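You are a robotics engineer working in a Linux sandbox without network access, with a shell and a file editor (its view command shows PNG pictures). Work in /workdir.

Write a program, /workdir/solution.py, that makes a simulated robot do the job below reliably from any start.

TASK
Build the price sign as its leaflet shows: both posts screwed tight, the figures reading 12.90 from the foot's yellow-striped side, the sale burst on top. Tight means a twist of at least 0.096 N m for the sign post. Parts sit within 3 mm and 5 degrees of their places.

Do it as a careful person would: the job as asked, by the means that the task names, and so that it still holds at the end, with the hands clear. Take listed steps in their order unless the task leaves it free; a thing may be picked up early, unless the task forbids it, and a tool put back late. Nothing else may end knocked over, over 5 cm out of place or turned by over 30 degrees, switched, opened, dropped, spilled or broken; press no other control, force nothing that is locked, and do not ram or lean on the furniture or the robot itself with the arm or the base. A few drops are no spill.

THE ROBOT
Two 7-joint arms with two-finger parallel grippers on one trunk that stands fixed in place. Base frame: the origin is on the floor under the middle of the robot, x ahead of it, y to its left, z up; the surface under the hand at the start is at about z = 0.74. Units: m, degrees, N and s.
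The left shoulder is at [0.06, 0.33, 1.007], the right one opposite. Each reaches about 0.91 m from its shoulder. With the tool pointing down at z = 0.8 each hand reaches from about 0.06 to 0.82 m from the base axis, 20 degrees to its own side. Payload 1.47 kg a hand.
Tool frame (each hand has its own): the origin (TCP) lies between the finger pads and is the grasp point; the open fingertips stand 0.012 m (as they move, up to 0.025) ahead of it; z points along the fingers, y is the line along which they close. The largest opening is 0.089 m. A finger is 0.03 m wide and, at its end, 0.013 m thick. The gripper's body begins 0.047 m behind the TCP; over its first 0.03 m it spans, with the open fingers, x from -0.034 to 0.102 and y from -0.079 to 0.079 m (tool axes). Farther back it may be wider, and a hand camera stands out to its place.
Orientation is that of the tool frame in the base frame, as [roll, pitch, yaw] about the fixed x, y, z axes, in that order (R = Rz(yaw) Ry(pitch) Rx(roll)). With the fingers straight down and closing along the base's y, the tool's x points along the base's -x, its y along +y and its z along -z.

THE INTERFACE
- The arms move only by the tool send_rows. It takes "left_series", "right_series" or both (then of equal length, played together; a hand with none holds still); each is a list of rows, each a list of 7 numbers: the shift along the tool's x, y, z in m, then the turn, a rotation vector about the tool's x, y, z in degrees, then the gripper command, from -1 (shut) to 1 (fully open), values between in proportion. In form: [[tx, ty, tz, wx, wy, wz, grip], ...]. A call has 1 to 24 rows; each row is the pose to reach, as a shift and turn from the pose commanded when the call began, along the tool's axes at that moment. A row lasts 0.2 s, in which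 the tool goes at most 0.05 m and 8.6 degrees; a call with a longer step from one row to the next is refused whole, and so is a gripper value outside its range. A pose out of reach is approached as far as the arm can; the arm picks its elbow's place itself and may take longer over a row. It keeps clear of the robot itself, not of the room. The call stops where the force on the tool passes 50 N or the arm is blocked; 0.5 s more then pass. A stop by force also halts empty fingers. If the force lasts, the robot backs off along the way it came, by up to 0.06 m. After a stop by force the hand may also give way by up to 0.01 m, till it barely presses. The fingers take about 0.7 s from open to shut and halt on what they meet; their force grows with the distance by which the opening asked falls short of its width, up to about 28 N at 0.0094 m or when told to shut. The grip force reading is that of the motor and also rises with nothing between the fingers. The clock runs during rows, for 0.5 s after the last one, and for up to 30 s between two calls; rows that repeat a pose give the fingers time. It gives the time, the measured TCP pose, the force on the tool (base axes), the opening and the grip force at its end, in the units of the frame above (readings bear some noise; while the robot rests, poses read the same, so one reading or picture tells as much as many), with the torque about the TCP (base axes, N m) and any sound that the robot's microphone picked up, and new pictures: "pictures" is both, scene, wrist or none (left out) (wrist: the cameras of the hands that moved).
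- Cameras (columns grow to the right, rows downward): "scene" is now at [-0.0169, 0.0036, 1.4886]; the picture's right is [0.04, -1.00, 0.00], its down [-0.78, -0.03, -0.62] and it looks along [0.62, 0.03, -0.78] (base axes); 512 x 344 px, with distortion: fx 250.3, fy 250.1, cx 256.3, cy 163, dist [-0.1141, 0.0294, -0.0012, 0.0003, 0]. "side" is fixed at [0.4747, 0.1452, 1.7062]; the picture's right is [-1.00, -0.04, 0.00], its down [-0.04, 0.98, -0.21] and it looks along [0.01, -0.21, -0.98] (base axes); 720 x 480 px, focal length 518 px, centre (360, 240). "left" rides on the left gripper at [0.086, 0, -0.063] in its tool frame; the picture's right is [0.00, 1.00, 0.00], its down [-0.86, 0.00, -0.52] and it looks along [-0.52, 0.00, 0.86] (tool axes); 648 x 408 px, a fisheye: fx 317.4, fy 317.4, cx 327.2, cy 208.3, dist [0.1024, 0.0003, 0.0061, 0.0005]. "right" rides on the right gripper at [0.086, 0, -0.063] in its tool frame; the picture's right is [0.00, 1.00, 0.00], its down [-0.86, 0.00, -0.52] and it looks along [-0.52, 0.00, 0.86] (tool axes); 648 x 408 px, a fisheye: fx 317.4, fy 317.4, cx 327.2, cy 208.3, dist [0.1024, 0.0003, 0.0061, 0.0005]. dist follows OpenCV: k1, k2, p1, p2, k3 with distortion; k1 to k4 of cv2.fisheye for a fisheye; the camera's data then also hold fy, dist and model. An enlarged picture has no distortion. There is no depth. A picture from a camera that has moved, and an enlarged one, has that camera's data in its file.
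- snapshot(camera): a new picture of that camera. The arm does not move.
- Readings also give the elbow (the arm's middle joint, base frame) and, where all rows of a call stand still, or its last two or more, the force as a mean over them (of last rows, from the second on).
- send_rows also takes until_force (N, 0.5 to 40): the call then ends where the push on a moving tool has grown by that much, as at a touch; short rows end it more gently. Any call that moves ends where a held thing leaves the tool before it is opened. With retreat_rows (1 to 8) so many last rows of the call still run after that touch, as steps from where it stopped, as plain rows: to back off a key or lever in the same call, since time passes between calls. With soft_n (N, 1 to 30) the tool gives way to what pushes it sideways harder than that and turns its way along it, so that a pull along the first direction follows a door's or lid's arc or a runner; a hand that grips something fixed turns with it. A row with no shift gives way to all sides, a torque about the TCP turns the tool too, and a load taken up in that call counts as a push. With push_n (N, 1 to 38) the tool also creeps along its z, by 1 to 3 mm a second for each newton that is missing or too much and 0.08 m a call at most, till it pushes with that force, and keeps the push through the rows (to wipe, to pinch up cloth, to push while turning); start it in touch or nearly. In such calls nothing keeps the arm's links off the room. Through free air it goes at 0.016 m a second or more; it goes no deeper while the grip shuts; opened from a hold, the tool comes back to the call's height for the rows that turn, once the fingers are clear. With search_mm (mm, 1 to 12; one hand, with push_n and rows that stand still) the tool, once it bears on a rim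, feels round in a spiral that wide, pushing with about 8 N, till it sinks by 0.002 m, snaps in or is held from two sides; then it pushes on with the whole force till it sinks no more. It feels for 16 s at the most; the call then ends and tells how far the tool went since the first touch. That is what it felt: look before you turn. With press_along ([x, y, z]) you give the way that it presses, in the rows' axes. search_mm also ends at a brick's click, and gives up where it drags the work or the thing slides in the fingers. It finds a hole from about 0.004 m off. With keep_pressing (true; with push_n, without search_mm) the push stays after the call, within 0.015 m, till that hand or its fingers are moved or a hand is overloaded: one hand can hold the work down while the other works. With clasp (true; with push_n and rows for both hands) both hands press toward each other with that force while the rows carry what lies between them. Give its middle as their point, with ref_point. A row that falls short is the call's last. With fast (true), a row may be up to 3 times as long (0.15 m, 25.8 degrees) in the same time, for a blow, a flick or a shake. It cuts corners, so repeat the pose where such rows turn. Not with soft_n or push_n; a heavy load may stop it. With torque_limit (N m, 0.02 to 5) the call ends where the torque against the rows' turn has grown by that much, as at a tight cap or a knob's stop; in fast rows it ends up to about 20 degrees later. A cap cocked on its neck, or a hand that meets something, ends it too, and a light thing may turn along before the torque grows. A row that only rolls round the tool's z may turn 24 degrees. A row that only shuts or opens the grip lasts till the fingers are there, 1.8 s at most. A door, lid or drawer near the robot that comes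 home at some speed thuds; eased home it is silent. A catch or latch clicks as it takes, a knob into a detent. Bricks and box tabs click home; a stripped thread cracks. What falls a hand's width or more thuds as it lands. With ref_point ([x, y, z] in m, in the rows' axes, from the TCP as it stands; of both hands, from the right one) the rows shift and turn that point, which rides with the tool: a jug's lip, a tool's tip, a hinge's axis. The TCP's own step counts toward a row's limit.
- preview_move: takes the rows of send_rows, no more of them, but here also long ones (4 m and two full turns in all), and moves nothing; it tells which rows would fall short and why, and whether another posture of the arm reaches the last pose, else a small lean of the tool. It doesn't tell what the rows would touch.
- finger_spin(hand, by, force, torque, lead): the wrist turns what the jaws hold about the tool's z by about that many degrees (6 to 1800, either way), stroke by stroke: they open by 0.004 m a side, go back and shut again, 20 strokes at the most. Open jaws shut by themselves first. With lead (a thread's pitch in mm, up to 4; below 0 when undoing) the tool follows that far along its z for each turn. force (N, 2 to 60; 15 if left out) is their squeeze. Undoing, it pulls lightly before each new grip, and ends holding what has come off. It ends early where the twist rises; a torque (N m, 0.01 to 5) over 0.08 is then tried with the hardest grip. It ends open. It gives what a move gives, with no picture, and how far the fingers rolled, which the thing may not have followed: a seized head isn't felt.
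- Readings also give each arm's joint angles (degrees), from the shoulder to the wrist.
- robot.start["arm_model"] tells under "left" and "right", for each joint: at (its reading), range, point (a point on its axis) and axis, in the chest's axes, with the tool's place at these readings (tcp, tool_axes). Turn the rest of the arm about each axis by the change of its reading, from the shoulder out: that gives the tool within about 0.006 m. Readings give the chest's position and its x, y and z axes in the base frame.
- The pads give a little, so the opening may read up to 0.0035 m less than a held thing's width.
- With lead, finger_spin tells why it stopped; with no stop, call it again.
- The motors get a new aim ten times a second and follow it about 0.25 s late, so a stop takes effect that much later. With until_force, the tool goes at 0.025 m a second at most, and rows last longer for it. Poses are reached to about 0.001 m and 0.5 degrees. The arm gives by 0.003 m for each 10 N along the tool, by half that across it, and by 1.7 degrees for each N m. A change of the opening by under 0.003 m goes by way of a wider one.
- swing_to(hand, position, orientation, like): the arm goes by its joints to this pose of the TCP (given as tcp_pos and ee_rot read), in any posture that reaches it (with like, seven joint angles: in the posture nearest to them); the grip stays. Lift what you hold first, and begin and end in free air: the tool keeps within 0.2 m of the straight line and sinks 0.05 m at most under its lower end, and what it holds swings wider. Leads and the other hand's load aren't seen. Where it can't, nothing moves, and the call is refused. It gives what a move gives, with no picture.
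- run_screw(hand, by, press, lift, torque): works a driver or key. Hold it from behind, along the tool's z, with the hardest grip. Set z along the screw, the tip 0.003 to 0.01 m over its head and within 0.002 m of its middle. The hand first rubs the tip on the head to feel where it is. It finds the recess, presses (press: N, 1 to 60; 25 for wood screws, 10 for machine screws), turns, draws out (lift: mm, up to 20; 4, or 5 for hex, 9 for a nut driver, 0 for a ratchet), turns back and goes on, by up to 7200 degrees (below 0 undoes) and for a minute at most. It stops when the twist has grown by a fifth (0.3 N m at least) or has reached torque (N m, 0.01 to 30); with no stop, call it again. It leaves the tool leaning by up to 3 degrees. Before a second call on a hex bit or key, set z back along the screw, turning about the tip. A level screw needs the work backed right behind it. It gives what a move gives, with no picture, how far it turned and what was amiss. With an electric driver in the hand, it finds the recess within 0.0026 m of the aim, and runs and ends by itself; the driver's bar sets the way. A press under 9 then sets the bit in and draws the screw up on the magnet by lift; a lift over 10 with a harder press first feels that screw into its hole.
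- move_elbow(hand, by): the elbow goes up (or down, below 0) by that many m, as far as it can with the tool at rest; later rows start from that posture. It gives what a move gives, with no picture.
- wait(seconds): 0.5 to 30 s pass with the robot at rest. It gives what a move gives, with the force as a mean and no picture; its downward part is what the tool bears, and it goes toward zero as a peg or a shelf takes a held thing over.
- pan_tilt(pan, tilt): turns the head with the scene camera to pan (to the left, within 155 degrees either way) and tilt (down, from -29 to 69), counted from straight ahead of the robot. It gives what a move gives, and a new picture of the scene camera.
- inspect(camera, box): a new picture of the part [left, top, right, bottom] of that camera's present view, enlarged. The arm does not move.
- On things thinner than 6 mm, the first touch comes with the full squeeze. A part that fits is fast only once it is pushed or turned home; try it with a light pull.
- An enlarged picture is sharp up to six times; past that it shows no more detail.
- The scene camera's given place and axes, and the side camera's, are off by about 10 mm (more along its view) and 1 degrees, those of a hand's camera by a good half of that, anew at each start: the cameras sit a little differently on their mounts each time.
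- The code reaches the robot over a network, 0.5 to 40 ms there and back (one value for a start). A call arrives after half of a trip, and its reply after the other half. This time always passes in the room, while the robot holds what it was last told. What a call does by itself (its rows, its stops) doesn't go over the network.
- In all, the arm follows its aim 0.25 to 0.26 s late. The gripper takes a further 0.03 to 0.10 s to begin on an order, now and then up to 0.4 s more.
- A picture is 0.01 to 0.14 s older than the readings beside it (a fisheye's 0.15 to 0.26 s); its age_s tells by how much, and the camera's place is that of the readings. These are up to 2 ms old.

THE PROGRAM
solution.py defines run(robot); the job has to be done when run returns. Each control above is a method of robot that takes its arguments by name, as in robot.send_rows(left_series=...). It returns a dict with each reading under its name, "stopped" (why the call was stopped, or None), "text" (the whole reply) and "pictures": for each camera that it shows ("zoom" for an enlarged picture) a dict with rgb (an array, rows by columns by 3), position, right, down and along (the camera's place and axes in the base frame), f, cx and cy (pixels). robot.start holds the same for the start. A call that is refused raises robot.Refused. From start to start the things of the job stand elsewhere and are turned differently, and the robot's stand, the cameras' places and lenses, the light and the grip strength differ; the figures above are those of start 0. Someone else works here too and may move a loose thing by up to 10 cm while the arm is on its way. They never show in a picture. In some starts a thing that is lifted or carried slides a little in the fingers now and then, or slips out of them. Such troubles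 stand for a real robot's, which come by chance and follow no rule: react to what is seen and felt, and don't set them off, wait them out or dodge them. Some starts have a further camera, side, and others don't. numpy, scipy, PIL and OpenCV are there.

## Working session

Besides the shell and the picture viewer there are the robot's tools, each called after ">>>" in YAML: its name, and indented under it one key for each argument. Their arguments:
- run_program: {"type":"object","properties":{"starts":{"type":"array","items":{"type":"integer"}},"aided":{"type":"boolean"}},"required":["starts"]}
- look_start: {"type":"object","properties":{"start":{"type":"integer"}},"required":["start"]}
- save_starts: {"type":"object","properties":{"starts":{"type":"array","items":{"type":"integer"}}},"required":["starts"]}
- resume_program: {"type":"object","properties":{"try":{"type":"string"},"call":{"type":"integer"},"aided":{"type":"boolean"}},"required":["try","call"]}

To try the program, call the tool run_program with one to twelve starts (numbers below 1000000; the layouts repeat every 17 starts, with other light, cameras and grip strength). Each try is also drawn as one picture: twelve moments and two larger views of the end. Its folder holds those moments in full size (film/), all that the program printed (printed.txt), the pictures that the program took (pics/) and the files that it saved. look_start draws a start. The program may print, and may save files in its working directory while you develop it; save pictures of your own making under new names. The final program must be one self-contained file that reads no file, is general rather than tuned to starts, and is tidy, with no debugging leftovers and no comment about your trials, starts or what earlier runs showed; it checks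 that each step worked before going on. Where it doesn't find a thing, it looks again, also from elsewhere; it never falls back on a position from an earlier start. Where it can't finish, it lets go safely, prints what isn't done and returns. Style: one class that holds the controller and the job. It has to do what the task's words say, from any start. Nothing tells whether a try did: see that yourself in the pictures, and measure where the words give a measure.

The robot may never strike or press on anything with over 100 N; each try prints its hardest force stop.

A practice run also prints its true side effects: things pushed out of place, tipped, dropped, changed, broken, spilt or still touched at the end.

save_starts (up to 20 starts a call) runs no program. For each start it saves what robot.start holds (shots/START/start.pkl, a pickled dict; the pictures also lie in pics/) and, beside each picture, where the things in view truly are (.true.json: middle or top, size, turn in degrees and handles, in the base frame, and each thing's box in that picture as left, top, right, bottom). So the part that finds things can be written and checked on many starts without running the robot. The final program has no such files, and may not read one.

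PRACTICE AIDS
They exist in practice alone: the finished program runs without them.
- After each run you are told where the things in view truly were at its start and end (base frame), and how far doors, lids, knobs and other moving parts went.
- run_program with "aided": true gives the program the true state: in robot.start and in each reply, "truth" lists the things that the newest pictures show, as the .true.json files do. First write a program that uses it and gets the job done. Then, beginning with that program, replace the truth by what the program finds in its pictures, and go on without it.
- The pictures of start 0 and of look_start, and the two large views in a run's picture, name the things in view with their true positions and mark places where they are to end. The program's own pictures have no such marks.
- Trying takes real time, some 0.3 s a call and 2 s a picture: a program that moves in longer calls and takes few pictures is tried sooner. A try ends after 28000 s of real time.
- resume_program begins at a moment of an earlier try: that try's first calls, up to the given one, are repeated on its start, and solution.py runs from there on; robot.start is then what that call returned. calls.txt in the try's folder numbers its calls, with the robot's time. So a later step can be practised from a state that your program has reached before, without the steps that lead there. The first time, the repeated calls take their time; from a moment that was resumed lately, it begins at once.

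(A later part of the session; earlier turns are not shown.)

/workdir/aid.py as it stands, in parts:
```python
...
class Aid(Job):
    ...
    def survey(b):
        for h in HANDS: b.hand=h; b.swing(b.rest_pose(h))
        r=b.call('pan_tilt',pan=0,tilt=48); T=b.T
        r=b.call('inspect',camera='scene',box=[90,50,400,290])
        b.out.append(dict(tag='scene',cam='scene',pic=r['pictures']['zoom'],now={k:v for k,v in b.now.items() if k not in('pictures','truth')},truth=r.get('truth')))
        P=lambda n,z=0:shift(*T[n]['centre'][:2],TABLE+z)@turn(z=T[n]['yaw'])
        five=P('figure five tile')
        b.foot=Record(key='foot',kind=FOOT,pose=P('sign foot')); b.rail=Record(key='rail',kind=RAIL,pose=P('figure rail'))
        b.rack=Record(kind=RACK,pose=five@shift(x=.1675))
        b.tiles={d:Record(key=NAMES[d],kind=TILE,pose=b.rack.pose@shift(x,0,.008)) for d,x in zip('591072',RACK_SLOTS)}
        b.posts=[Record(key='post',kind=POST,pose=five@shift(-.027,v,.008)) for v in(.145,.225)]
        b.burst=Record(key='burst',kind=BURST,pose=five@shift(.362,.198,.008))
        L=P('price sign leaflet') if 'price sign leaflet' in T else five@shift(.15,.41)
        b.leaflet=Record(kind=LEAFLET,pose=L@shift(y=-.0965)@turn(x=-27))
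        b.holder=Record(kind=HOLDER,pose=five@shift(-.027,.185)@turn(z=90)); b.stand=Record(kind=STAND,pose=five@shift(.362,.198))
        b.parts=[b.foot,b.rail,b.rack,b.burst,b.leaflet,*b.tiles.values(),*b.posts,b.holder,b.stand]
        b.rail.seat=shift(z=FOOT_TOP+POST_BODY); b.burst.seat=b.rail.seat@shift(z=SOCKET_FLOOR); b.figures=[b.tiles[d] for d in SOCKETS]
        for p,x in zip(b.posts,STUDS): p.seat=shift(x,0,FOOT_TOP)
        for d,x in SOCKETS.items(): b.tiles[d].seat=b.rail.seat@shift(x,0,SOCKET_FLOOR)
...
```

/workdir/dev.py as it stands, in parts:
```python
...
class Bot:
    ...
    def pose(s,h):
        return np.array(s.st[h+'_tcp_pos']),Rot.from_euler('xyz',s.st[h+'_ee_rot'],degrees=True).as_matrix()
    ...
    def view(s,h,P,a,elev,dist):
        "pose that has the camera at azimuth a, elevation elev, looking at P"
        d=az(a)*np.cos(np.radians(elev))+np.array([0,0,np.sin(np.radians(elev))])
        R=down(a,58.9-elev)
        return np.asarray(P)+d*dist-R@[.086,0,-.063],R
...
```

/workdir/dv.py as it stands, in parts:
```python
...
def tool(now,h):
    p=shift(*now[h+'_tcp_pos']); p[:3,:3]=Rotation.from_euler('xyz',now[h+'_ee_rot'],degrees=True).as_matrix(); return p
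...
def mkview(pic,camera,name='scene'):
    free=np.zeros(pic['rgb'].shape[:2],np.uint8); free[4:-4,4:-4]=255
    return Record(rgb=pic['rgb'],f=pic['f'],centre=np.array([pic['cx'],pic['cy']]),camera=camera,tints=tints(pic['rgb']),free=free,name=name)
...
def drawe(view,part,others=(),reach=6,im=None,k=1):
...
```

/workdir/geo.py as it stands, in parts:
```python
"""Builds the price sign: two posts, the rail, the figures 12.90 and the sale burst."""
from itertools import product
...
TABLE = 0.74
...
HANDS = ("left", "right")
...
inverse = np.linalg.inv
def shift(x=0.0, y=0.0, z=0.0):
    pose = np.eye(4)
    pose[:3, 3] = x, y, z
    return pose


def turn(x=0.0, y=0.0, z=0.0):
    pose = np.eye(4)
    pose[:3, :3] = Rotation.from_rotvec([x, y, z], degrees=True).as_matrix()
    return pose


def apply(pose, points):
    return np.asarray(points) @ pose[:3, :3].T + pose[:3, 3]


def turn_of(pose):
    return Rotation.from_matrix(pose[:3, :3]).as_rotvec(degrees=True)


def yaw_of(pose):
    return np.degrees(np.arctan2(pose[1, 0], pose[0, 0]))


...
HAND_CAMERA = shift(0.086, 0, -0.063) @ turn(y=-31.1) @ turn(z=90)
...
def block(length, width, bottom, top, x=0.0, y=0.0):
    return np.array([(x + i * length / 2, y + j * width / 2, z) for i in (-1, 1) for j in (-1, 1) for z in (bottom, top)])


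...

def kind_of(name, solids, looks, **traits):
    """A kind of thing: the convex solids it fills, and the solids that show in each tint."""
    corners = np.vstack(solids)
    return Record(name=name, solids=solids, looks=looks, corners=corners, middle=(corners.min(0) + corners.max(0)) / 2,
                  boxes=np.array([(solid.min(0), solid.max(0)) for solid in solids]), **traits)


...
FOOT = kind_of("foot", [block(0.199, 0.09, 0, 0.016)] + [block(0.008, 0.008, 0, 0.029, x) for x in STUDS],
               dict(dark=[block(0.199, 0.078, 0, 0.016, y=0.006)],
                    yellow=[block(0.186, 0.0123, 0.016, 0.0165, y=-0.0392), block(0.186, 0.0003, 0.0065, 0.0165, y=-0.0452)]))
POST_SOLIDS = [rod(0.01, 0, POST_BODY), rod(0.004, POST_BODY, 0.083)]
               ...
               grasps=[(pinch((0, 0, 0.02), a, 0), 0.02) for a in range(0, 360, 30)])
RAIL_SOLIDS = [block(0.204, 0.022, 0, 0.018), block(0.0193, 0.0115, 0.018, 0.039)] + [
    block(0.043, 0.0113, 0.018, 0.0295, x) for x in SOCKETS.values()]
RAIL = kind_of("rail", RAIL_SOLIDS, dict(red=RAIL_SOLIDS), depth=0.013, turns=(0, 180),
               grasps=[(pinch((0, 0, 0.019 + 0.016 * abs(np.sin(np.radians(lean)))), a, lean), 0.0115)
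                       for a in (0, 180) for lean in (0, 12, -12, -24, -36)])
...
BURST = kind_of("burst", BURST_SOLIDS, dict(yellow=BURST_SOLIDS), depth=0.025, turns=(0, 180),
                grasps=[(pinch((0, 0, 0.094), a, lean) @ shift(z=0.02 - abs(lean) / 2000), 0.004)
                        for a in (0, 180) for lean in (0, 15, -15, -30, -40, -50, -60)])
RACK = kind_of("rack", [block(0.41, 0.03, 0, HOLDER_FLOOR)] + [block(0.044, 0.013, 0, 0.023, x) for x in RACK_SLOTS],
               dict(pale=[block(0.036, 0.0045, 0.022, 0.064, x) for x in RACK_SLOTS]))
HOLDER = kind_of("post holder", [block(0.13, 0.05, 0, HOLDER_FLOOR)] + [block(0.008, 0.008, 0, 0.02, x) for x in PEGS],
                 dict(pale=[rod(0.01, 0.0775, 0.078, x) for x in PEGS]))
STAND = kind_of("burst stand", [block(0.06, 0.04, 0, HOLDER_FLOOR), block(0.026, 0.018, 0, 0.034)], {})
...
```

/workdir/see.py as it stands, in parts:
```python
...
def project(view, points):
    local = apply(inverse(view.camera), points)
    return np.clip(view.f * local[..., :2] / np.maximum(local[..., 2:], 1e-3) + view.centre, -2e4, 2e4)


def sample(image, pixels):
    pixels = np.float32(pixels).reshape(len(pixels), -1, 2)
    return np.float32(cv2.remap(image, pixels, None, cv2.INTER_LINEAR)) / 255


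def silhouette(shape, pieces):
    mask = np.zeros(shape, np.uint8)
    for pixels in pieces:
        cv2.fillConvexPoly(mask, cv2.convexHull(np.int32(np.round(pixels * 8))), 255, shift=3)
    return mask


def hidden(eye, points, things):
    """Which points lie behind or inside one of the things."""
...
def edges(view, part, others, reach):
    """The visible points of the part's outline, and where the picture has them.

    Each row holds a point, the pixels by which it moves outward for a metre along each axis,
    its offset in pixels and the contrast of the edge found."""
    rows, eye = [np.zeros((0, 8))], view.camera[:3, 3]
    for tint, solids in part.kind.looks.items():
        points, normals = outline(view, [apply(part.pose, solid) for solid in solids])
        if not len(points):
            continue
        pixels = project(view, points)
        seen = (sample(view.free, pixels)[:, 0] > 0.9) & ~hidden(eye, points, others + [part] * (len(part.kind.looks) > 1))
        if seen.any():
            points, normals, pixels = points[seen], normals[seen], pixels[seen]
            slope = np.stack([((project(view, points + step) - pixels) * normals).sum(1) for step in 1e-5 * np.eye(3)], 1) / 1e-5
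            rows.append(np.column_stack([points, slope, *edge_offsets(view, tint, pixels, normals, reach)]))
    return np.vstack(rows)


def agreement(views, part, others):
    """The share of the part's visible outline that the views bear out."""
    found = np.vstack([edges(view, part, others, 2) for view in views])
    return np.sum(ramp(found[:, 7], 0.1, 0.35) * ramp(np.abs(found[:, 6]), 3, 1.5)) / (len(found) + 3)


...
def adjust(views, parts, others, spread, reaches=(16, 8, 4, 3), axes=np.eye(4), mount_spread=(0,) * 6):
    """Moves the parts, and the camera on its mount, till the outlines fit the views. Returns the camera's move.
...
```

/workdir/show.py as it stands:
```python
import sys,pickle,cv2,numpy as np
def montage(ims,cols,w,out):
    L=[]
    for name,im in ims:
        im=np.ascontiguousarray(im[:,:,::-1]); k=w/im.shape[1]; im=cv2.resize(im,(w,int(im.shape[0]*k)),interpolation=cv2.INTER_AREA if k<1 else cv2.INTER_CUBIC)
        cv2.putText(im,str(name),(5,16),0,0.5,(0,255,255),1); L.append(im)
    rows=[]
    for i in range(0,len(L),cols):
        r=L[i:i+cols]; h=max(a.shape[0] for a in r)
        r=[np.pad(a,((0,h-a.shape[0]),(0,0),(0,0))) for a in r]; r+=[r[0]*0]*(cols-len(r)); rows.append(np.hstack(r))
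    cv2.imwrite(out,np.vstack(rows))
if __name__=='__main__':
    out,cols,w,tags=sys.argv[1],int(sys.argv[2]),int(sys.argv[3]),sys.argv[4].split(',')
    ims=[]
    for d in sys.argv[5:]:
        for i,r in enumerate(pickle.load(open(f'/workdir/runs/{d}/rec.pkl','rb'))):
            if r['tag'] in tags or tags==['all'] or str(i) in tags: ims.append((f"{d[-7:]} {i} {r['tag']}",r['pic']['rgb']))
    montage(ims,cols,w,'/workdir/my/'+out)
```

View /workdir/my/a.png

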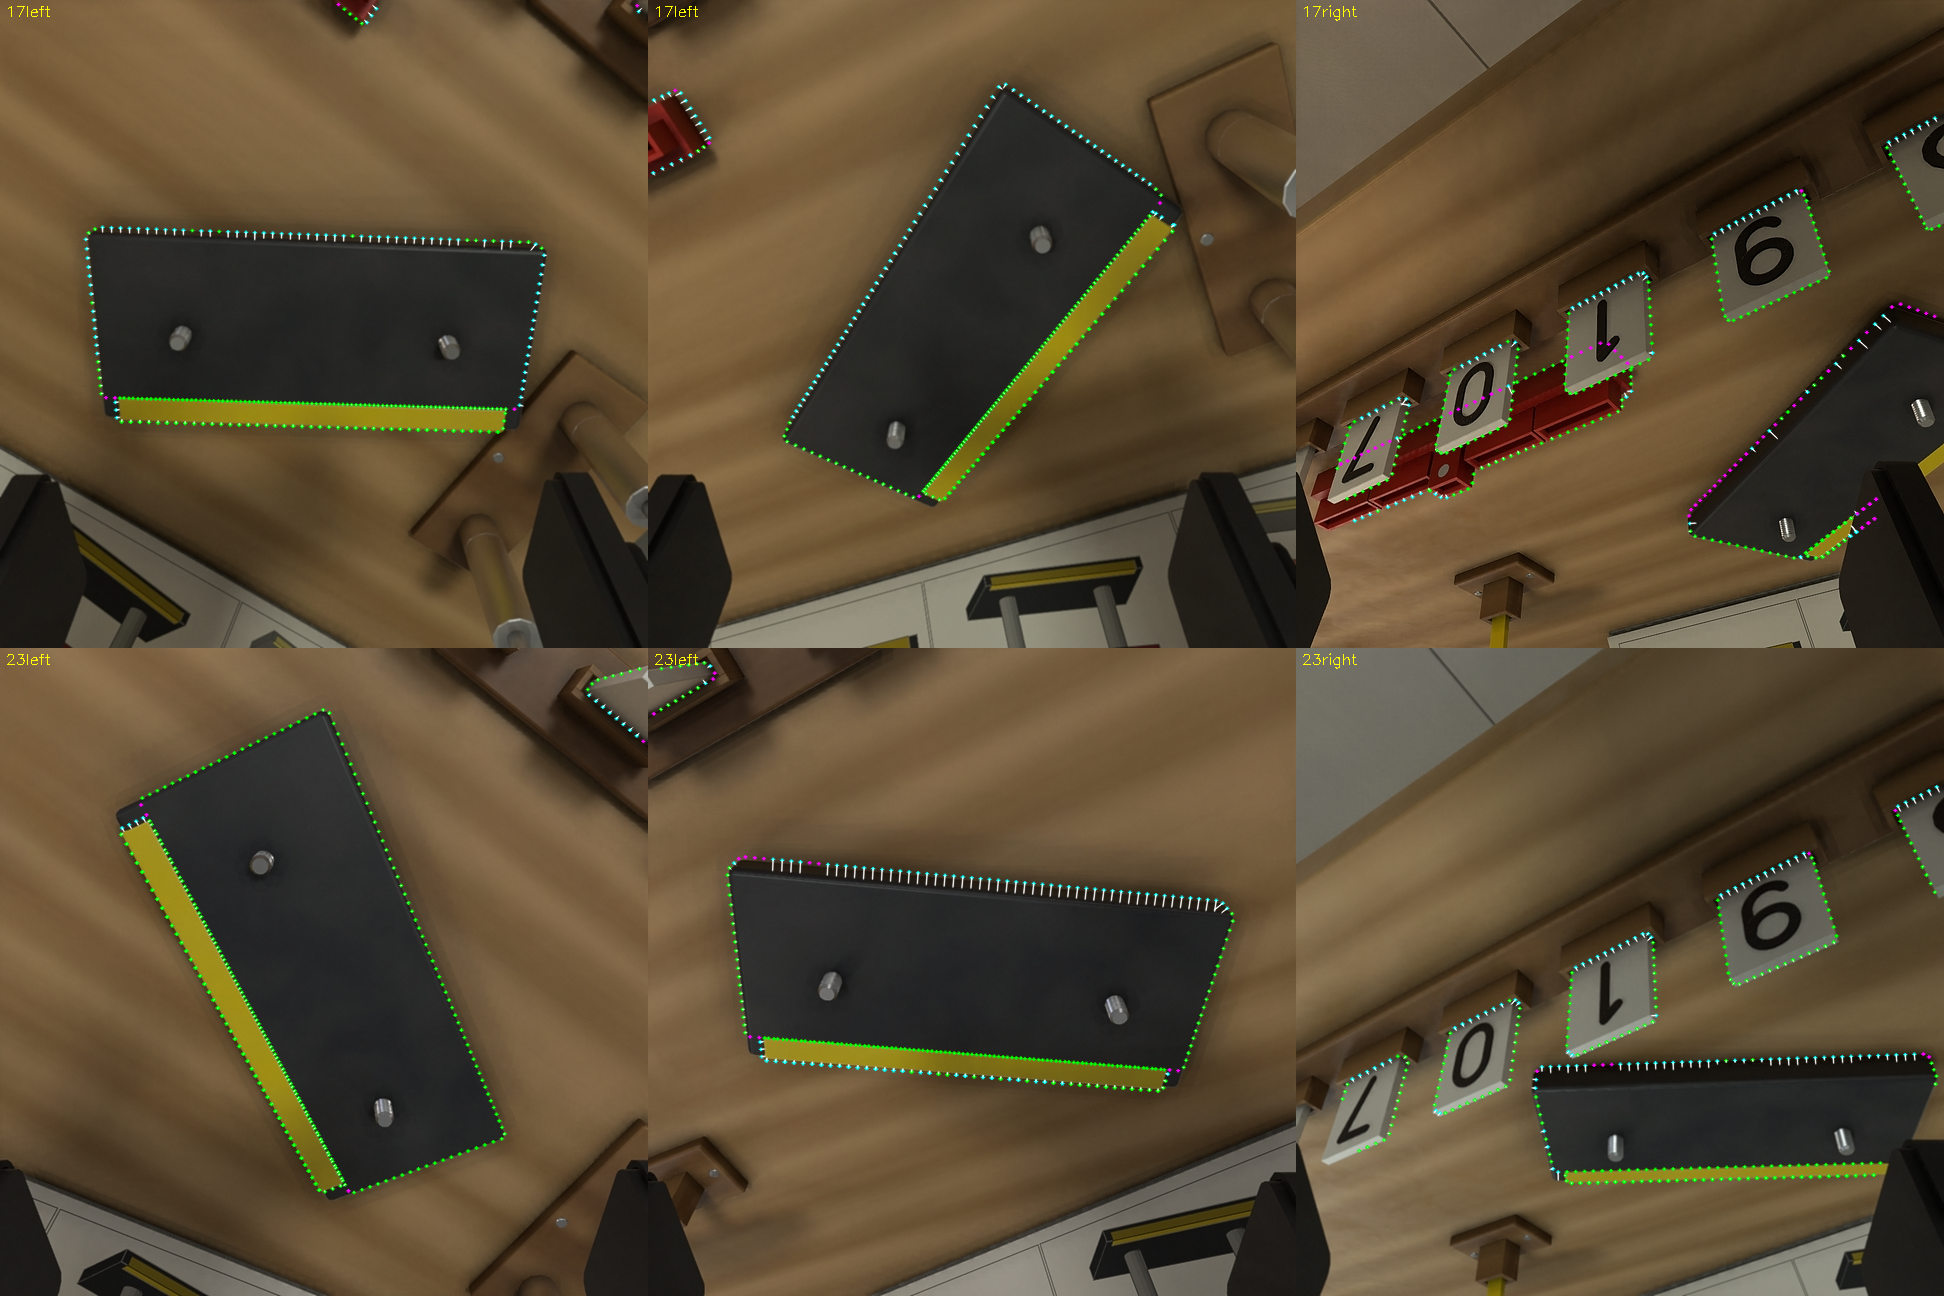

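```bash
cd /workdir; python3 - <<'E'
s=open('see.py').read()
s=s.replace("""        seen = (sample(view.free, pixels)[:, 0] > 0.9) & ~hidden(eye, points, others + [part] * (len(part.kind.looks) > 1))
""","""        seen = (sample(view.free, pixels)[:, 0] > 0.9) & (points[:, 2] >= TABLE + part.kind.shade)
        seen &= ~hidden(eye, points, others if solids is part.kind.solids else others + [part])
""")
open('see.py','w').write(s)
s=open('geo.py').read()
s=s.replace("def kind_of(name, solids, looks, **traits):","def kind_of(name, solids, looks, shade=-1.0, **traits):").replace("looks=looks, corners","looks=looks, shade=shade, corners")
s=s.replace("block(0.186, 0.0123, 0.016, 0.0165, y=-0.0392), block(0.186, 0.0003, 0.0065, 0.0165, y=-0.0452)]))","block(0.184, 0.0123, 0.016, 0.0165, y=-0.0392), block(0.184, 0.0003, 0.0065, 0.0165, y=-0.0452)]),\n               shade=0.006)")
s=s.replace("block(0.036, 0.0045, 0.022, 0.064, x)","block(0.036, 0.0045, 0.02, 0.064, x)")
open('geo.py','w').write(s)
E
cat > /tmp/c.py <<'E'
import sys; sys.path.insert(0,'/workdir')
from dv import *
from collections import defaultdict
np.set_printoptions(precision=2)
A=defaultdict(list)
for run in sorted(glob.glob('/workdir/runs/009_*')):
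    R=pickle.load(open(run+'/rec.pkl','rb')); T={t['name']:t for r in R for t in r['truth']}
    P=lambda n:shift(*T[n]['centre'][:2],.74)@turn(z=T[n]['yaw'])
    true=[P('sign foot'),P('figure rail'),P('figure one tile')@shift(x=.0335),shift(z=.008)@P('sale burst'),P('figure five tile')@shift(-.027,.185)@turn(z=90)]
    for h in HANDS:
        V=[]
        for r in R:
            if r['cam']!=h: continue
            v=mkview(r['pic'],tool(r['now'],h)@HAND_CAMERA,h); t=tool(r['now'],h)
            v.free&=~silhouette(v.free.shape,[project(v,apply(t,block(.045,.045,-.05,.016,y=s*.06))) for s in(-1,1)]); V.append(v); v.tag=r['tag']
        parts=[Record(kind=k,pose=p) for k,p in zip((FOOT,RAIL,RACK,BURST,HOLDER),true)]; t0=time.time()
        m=adjust(V,parts[:3],parts,(25,25,0,0,0,4),(40,24,12,6,3,3),mount_spread=(7,7,7,1,1,1))
        adjust(V,parts[3:],parts,(5,5,0,0,0,4))
        print(run[-2:],h[0],len(V),(m[:3,3]*1000).round(1),turn_of(m).round(2),*[np.r_[(p.pose-q)[:2,3]*1000,yaw_of(inverse(q)@p.pose)].round(1) for p,q in zip(parts,true)],np.array([agreement(V,p,[o for o in parts if o is not p]) for p in parts]))
        for v in V:
          for p in parts:
            e=edges(v,p,[o for o in parts if o is not p],4); e=e[e[:,7]>.3]; L=apply(inverse(p.pose),e[:,:3])*1000; g=e[:,3:6]@p.pose[:3,:3]; mm=e[:,6]/np.linalg.norm(g,axis=1)*1000
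            for l,gg,d in zip(L,g,mm):
                ax='x' if abs(gg[0])>max(abs(gg[1]),abs(gg[2])) else 'yz'
                if p.kind is FOOT: key=(ax,round(abs(l[0])) if ax=='x' else round(l[1]),round(l[2]))
                elif p.kind is RAIL: key=(ax,round(abs(l[0])) if ax=='x' else round(abs(l[1])),round(l[2]) if round(l[2]) in(0,18,29,30,39) else -1)
                elif p.kind is RACK: key=(ax,round(l[2])==64)
                else: key=()
                A[(p.kind.name,)+key].append(d)
for k in sorted(A):
    if len(A[k])>60: print(k,len(A[k]),np.median(A[k]).round(2),end=' ; ')
E
python3 /tmp/c.py
```

```text
17 l 11 [  2.6  -5.6 -12. ] [-0.22  0.61 -0.07] [-0.1  1.4  1. ] [0.4 0.2 0.1] [0.7 0.6 0.2] [ 4.4 -1.4 -1.9] [-0.2  0.8  0.7] [0.93 0.61 0.9  0.31 0.76]
17 r 6 [  5.5   1.2 -13.1] [-0.38 -0.02  0.16] [0.5 1.1 0.7] [ 0.9  0.  -0.3] [0.9 0.7 0. ] [ 1.  -1.4 -0.2] [ 0.  0. -0.] [0.86 0.79 0.94 0.31 0.  ]
18 l 10 [-2.7  2.5  7. ] [-0.    0.13  0.05] [ 0.6 -1.1 -0.3] [ 1.9 -0.4  0.2] [ 1.3 -0.6 -0.3] [ 2.6 -1.  -2.3] [0.8 0.5 0.7] [0.68 0.85 0.78 0.34 0.6 ]
18 r 6 [-3.3 -6.  -8.1] [ 0.18  0.13 -1.37] [-3.7  1.9  1. ] [-1.2  1.2  1.4] [0.2 0.5 0.9] [0.2 0.8 0.5] [ 0.  0. -0.] [0.84 0.68 0.92 0.12 0.  ]
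22 l 10 [-1.5  6.8 -5.1] [ 0.14 -0.77 -0.24] [ 0.7 -0.6  0.2] [ 0.5 -0.1  0.1] [-0.2  0.5 -0.1] [ 1.5 -1.5 -0.3] [0.4 0.8 0.1] [0.93 0.89 0.88 0.42 0.81]
22 r 6 [-1.7 -0.8 -5. ] [ 0.29 -0.13 -0.41] [-1.1  1.   1.2] [-0.2 -0.   0.7] [0.2 0.4 0.6] [-0.2  1.4 -0.5] [ 0.  0. -0.] [0.95 0.69 0.91 0.12 0.  ]
23 l 11 [ 1.9 -4.   8.5] [ 0.43 -0.34 -0.1 ] [0.1 0.9 0.5] [-1.1 -0.4  0.7] [0.8 1.4 0.3] [ 2.1 -1.3 -0.1] [-0.3  1.4  1.2] [0.94 0.86 0.78 0.15 0.62]
23 r 6 [ 1.7  0.2 -8.9] [ 0.38  0.65 -0.61] [ 1.9  1.4 -0.6] [0.1 0.1 0.4] [0.7 0.8 0. ] [-0.  -1.1 -0.2] [ 0.  0. -0.] [0.93 0.94 0.89 0.18 0.  ]
30 l 11 [ 3.5  0.3 -5.8] [ 0.65 -0.04  0.2 ] [-0.3  0.9  0.4] [ 0.  -0.2 -0.4] [ 0.2  1.1 -0.2] [0.8 0.4 0.2] [-0.2  0.9  0.3] [0.93 0.8  0.87 0.27 0.52]
30 r 6 [  4.7  -1.4 -11.1] [-0.16 -0.15 -0.41] [-1.4  0.2 -0. ] [0.6 1.  0.7] [0.5 0.6 0.2] [-0.9 -0.4 -1.2] [ 0.  0. -0.] [0.9  0.66 0.97 0.46 0.  ]
33 l 10 [ 3.2  5.  -0.3] [-0.62  0.03  0.09] [ 0.4 -1.2 -0.8] [ 1.  -0.6 -0.5] [-0.   0.2 -0.5] [ 0.8 -1.7 -2.5] [ 0.2  0.2 -0.4] [0.85 0.7  0.76 0.31 0.57]
33 r 6 [-2.2  4.3  0.1] [ 0.14 -0.08  0.11] [-1.3  0.6 -0.3] [-0.1  0.4  0.1] [0.5 0.4 0.1] [ 0.  -0.3  0. ] [ 0.  0. -0.] [0.88 0.77 0.92 0.22 0.  ]
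('burst',) 1087 -0.13 ; ('foot', 'x', 92, 16) 70 -0.05 ; ('foot', 'x', 99, 16) 263 -0.03 ; ('foot', 'x', 100, 16) 390 -0.03 ; ('foot', 'yz', -45, 6) 205 -0.6 ; ('foot', 'yz', -45, 7) 400 -0.65 ; ('foot', 'yz', -45, 16) 528 -0.2 ; ('foot', 'yz', -45, 17) 572 -0.14 ; ('foot', 'yz', -33, 16) 1039 0.1 ; ('foot', 'yz', -33, 17) 407 -0.06 ; ('foot', 'yz', 45, 16) 653 -0.4 ; ('post holder',) 772 -0.03 ; ('rack', 'x', False) 1325 -0.07 ; ('rack', 'x', True) 346 0.16 ; ('rack', 'yz', False) 1568 -0.17 ; ('rack', 'yz', True) 2491 0.01 ; ('rail', 'x', 100, 29) 61 -0.37 ; ('rail', 'x', 100, 30) 67 -0.24 ; ('rail', 'x', 102, -1) 87 -0.13 ; ('rail', 'x', 102, 0) 112 -0.16 ; ('rail', 'x', 102, 18) 124 -0.89 ; ('rail', 'yz', 6, 29) 549 -0.01 ; ('rail', 'yz', 6, 30) 313 -0.22 ; ('rail', 'yz', 6, 39) 155 -0.11 ; ('rail', 'yz', 11, -1) 109 -0.18 ; ('rail', 'yz', 11, 0) 2041 -0.22 ; ('rail', 'yz', 11, 18) 1743 -0.33 ; 
```

```bash
cd /workdir; sed -i 's/block(0.184, 0.0003, 0.0065, 0.0165, y=-0.0452)/block(0.184, 0.0003, 0.0075, 0.0165, y=-0.045)/; s/block(0.184, 0.0123, 0.016, 0.0165, y=-0.0392)/block(0.184, 0.012, 0.016, 0.0165, y=-0.039)/; s/block(0.199, 0.078, 0, 0.016, y=0.006)/block(0.199, 0.0776, 0, 0.016, y=0.0058)/; s/block(0.204, 0.022, 0, 0.018), block(0.0193, 0.0115, 0.018, 0.039)/block(0.2035, 0.0216, 0, 0.017), block(0.0193, 0.0113, 0.017, 0.039)/; s/block(0.043, 0.0113, 0.018, 0.0295, x)/block(0.0425, 0.0112, 0.017, 0.0295, x)/' geo.py
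cat > /tmp/c.py <<'E'
import sys; sys.path.insert(0,'/workdir')
from dv import *
np.set_printoptions(precision=2)
ims=[]
for run in sorted(glob.glob('/workdir/runs/009_*')):
    R=pickle.load(open(run+'/rec.pkl','rb')); T={t['name']:t for r in R for t in r['truth']}
    P=lambda n:shift(*T[n]['centre'][:2],.74)@turn(z=T[n]['yaw'])
    true=[P('sign foot'),P('figure rail'),P('figure one tile')@shift(x=.0335),shift(z=.008)@P('sale burst')]
    for h in ['left']:
        V=[]
        for r in R:
            if r['cam']!=h: continue
            v=mkview(r['pic'],tool(r['now'],h)@HAND_CAMERA,h); t=tool(r['now'],h)
            v.free&=~silhouette(v.free.shape,[project(v,apply(t,block(.045,.045,-.05,.016,y=s*.06))) for s in(-1,1)]); V.append(v); v.tag=r['tag']
        parts=[Record(kind=k,pose=p) for k,p in zip((FOOT,RAIL,RACK,BURST),true)]; t0=time.time()
        m=adjust(V,parts[:3],parts,(25,25,0,0,0,4),(40,24,12,6,3,3),mount_spread=(7,7,7,1,1,1))
        V=[v for v in V if 'burst' in v.tag]; b=parts[3]; st=Record(kind=STAND,pose=shift(z=-.008)@true[3])
        adjust(V,[b],[st],(5,5,5,4,4,4)); d=inverse(true[3])@b.pose
        print(run[-2:],d[:3,3]*1000,turn_of(d),agreement(V,b,[st]))
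        if run[-2:] in('22','30'):
            ims+=[(run[-2:],drawe(v,b,[st],8)) for v in V]
            v=V[0];X,Z=np.meshgrid(np.arange(-.065,.065,.0002),np.arange(.135,0.005,-.0002)); s=np.sign(apply(inverse(b.pose),v.camera[:3,3])[1]); im=np.uint8(255*sample(v.rgb,project(v,apply(b.pose,np.dstack([X,0*X+s*.002,Z])))))
            for sol in BURST.solids: cv2.polylines(im,[cv2.convexHull(np.int32(np.c_[sol[:,0]+.065,.135-sol[:,2]]/.0002))],True,(0,255,255))
            ims.append(('flat',im))
montage(ims,3,560,'my/a.png')
E
python3 /tmp/c.py
```

```text
17 [ 2.45 -4.75  0.97] [-3.96 -0.58  0.52] 0.551091751964205
18 [-0.43 -3.74  1.47] [-2.27  0.34 -0.35] 0.6880978348352108
22 [ 1.34 -3.98  0.2 ] [-2.44  0.14 -0.21] 0.7605790746883018
23 [ 4.72 -3.44 -1.11] [-2.48 -0.57  0.61] 0.46797964935554454
30 [-1.42 -3.17  2.71] [-2.54  0.1  -0.09] 0.6001661794975643
33 [-1.86 -4.57  2.79] [-2.21  0.1  -0.19] 0.6396591288506986
```

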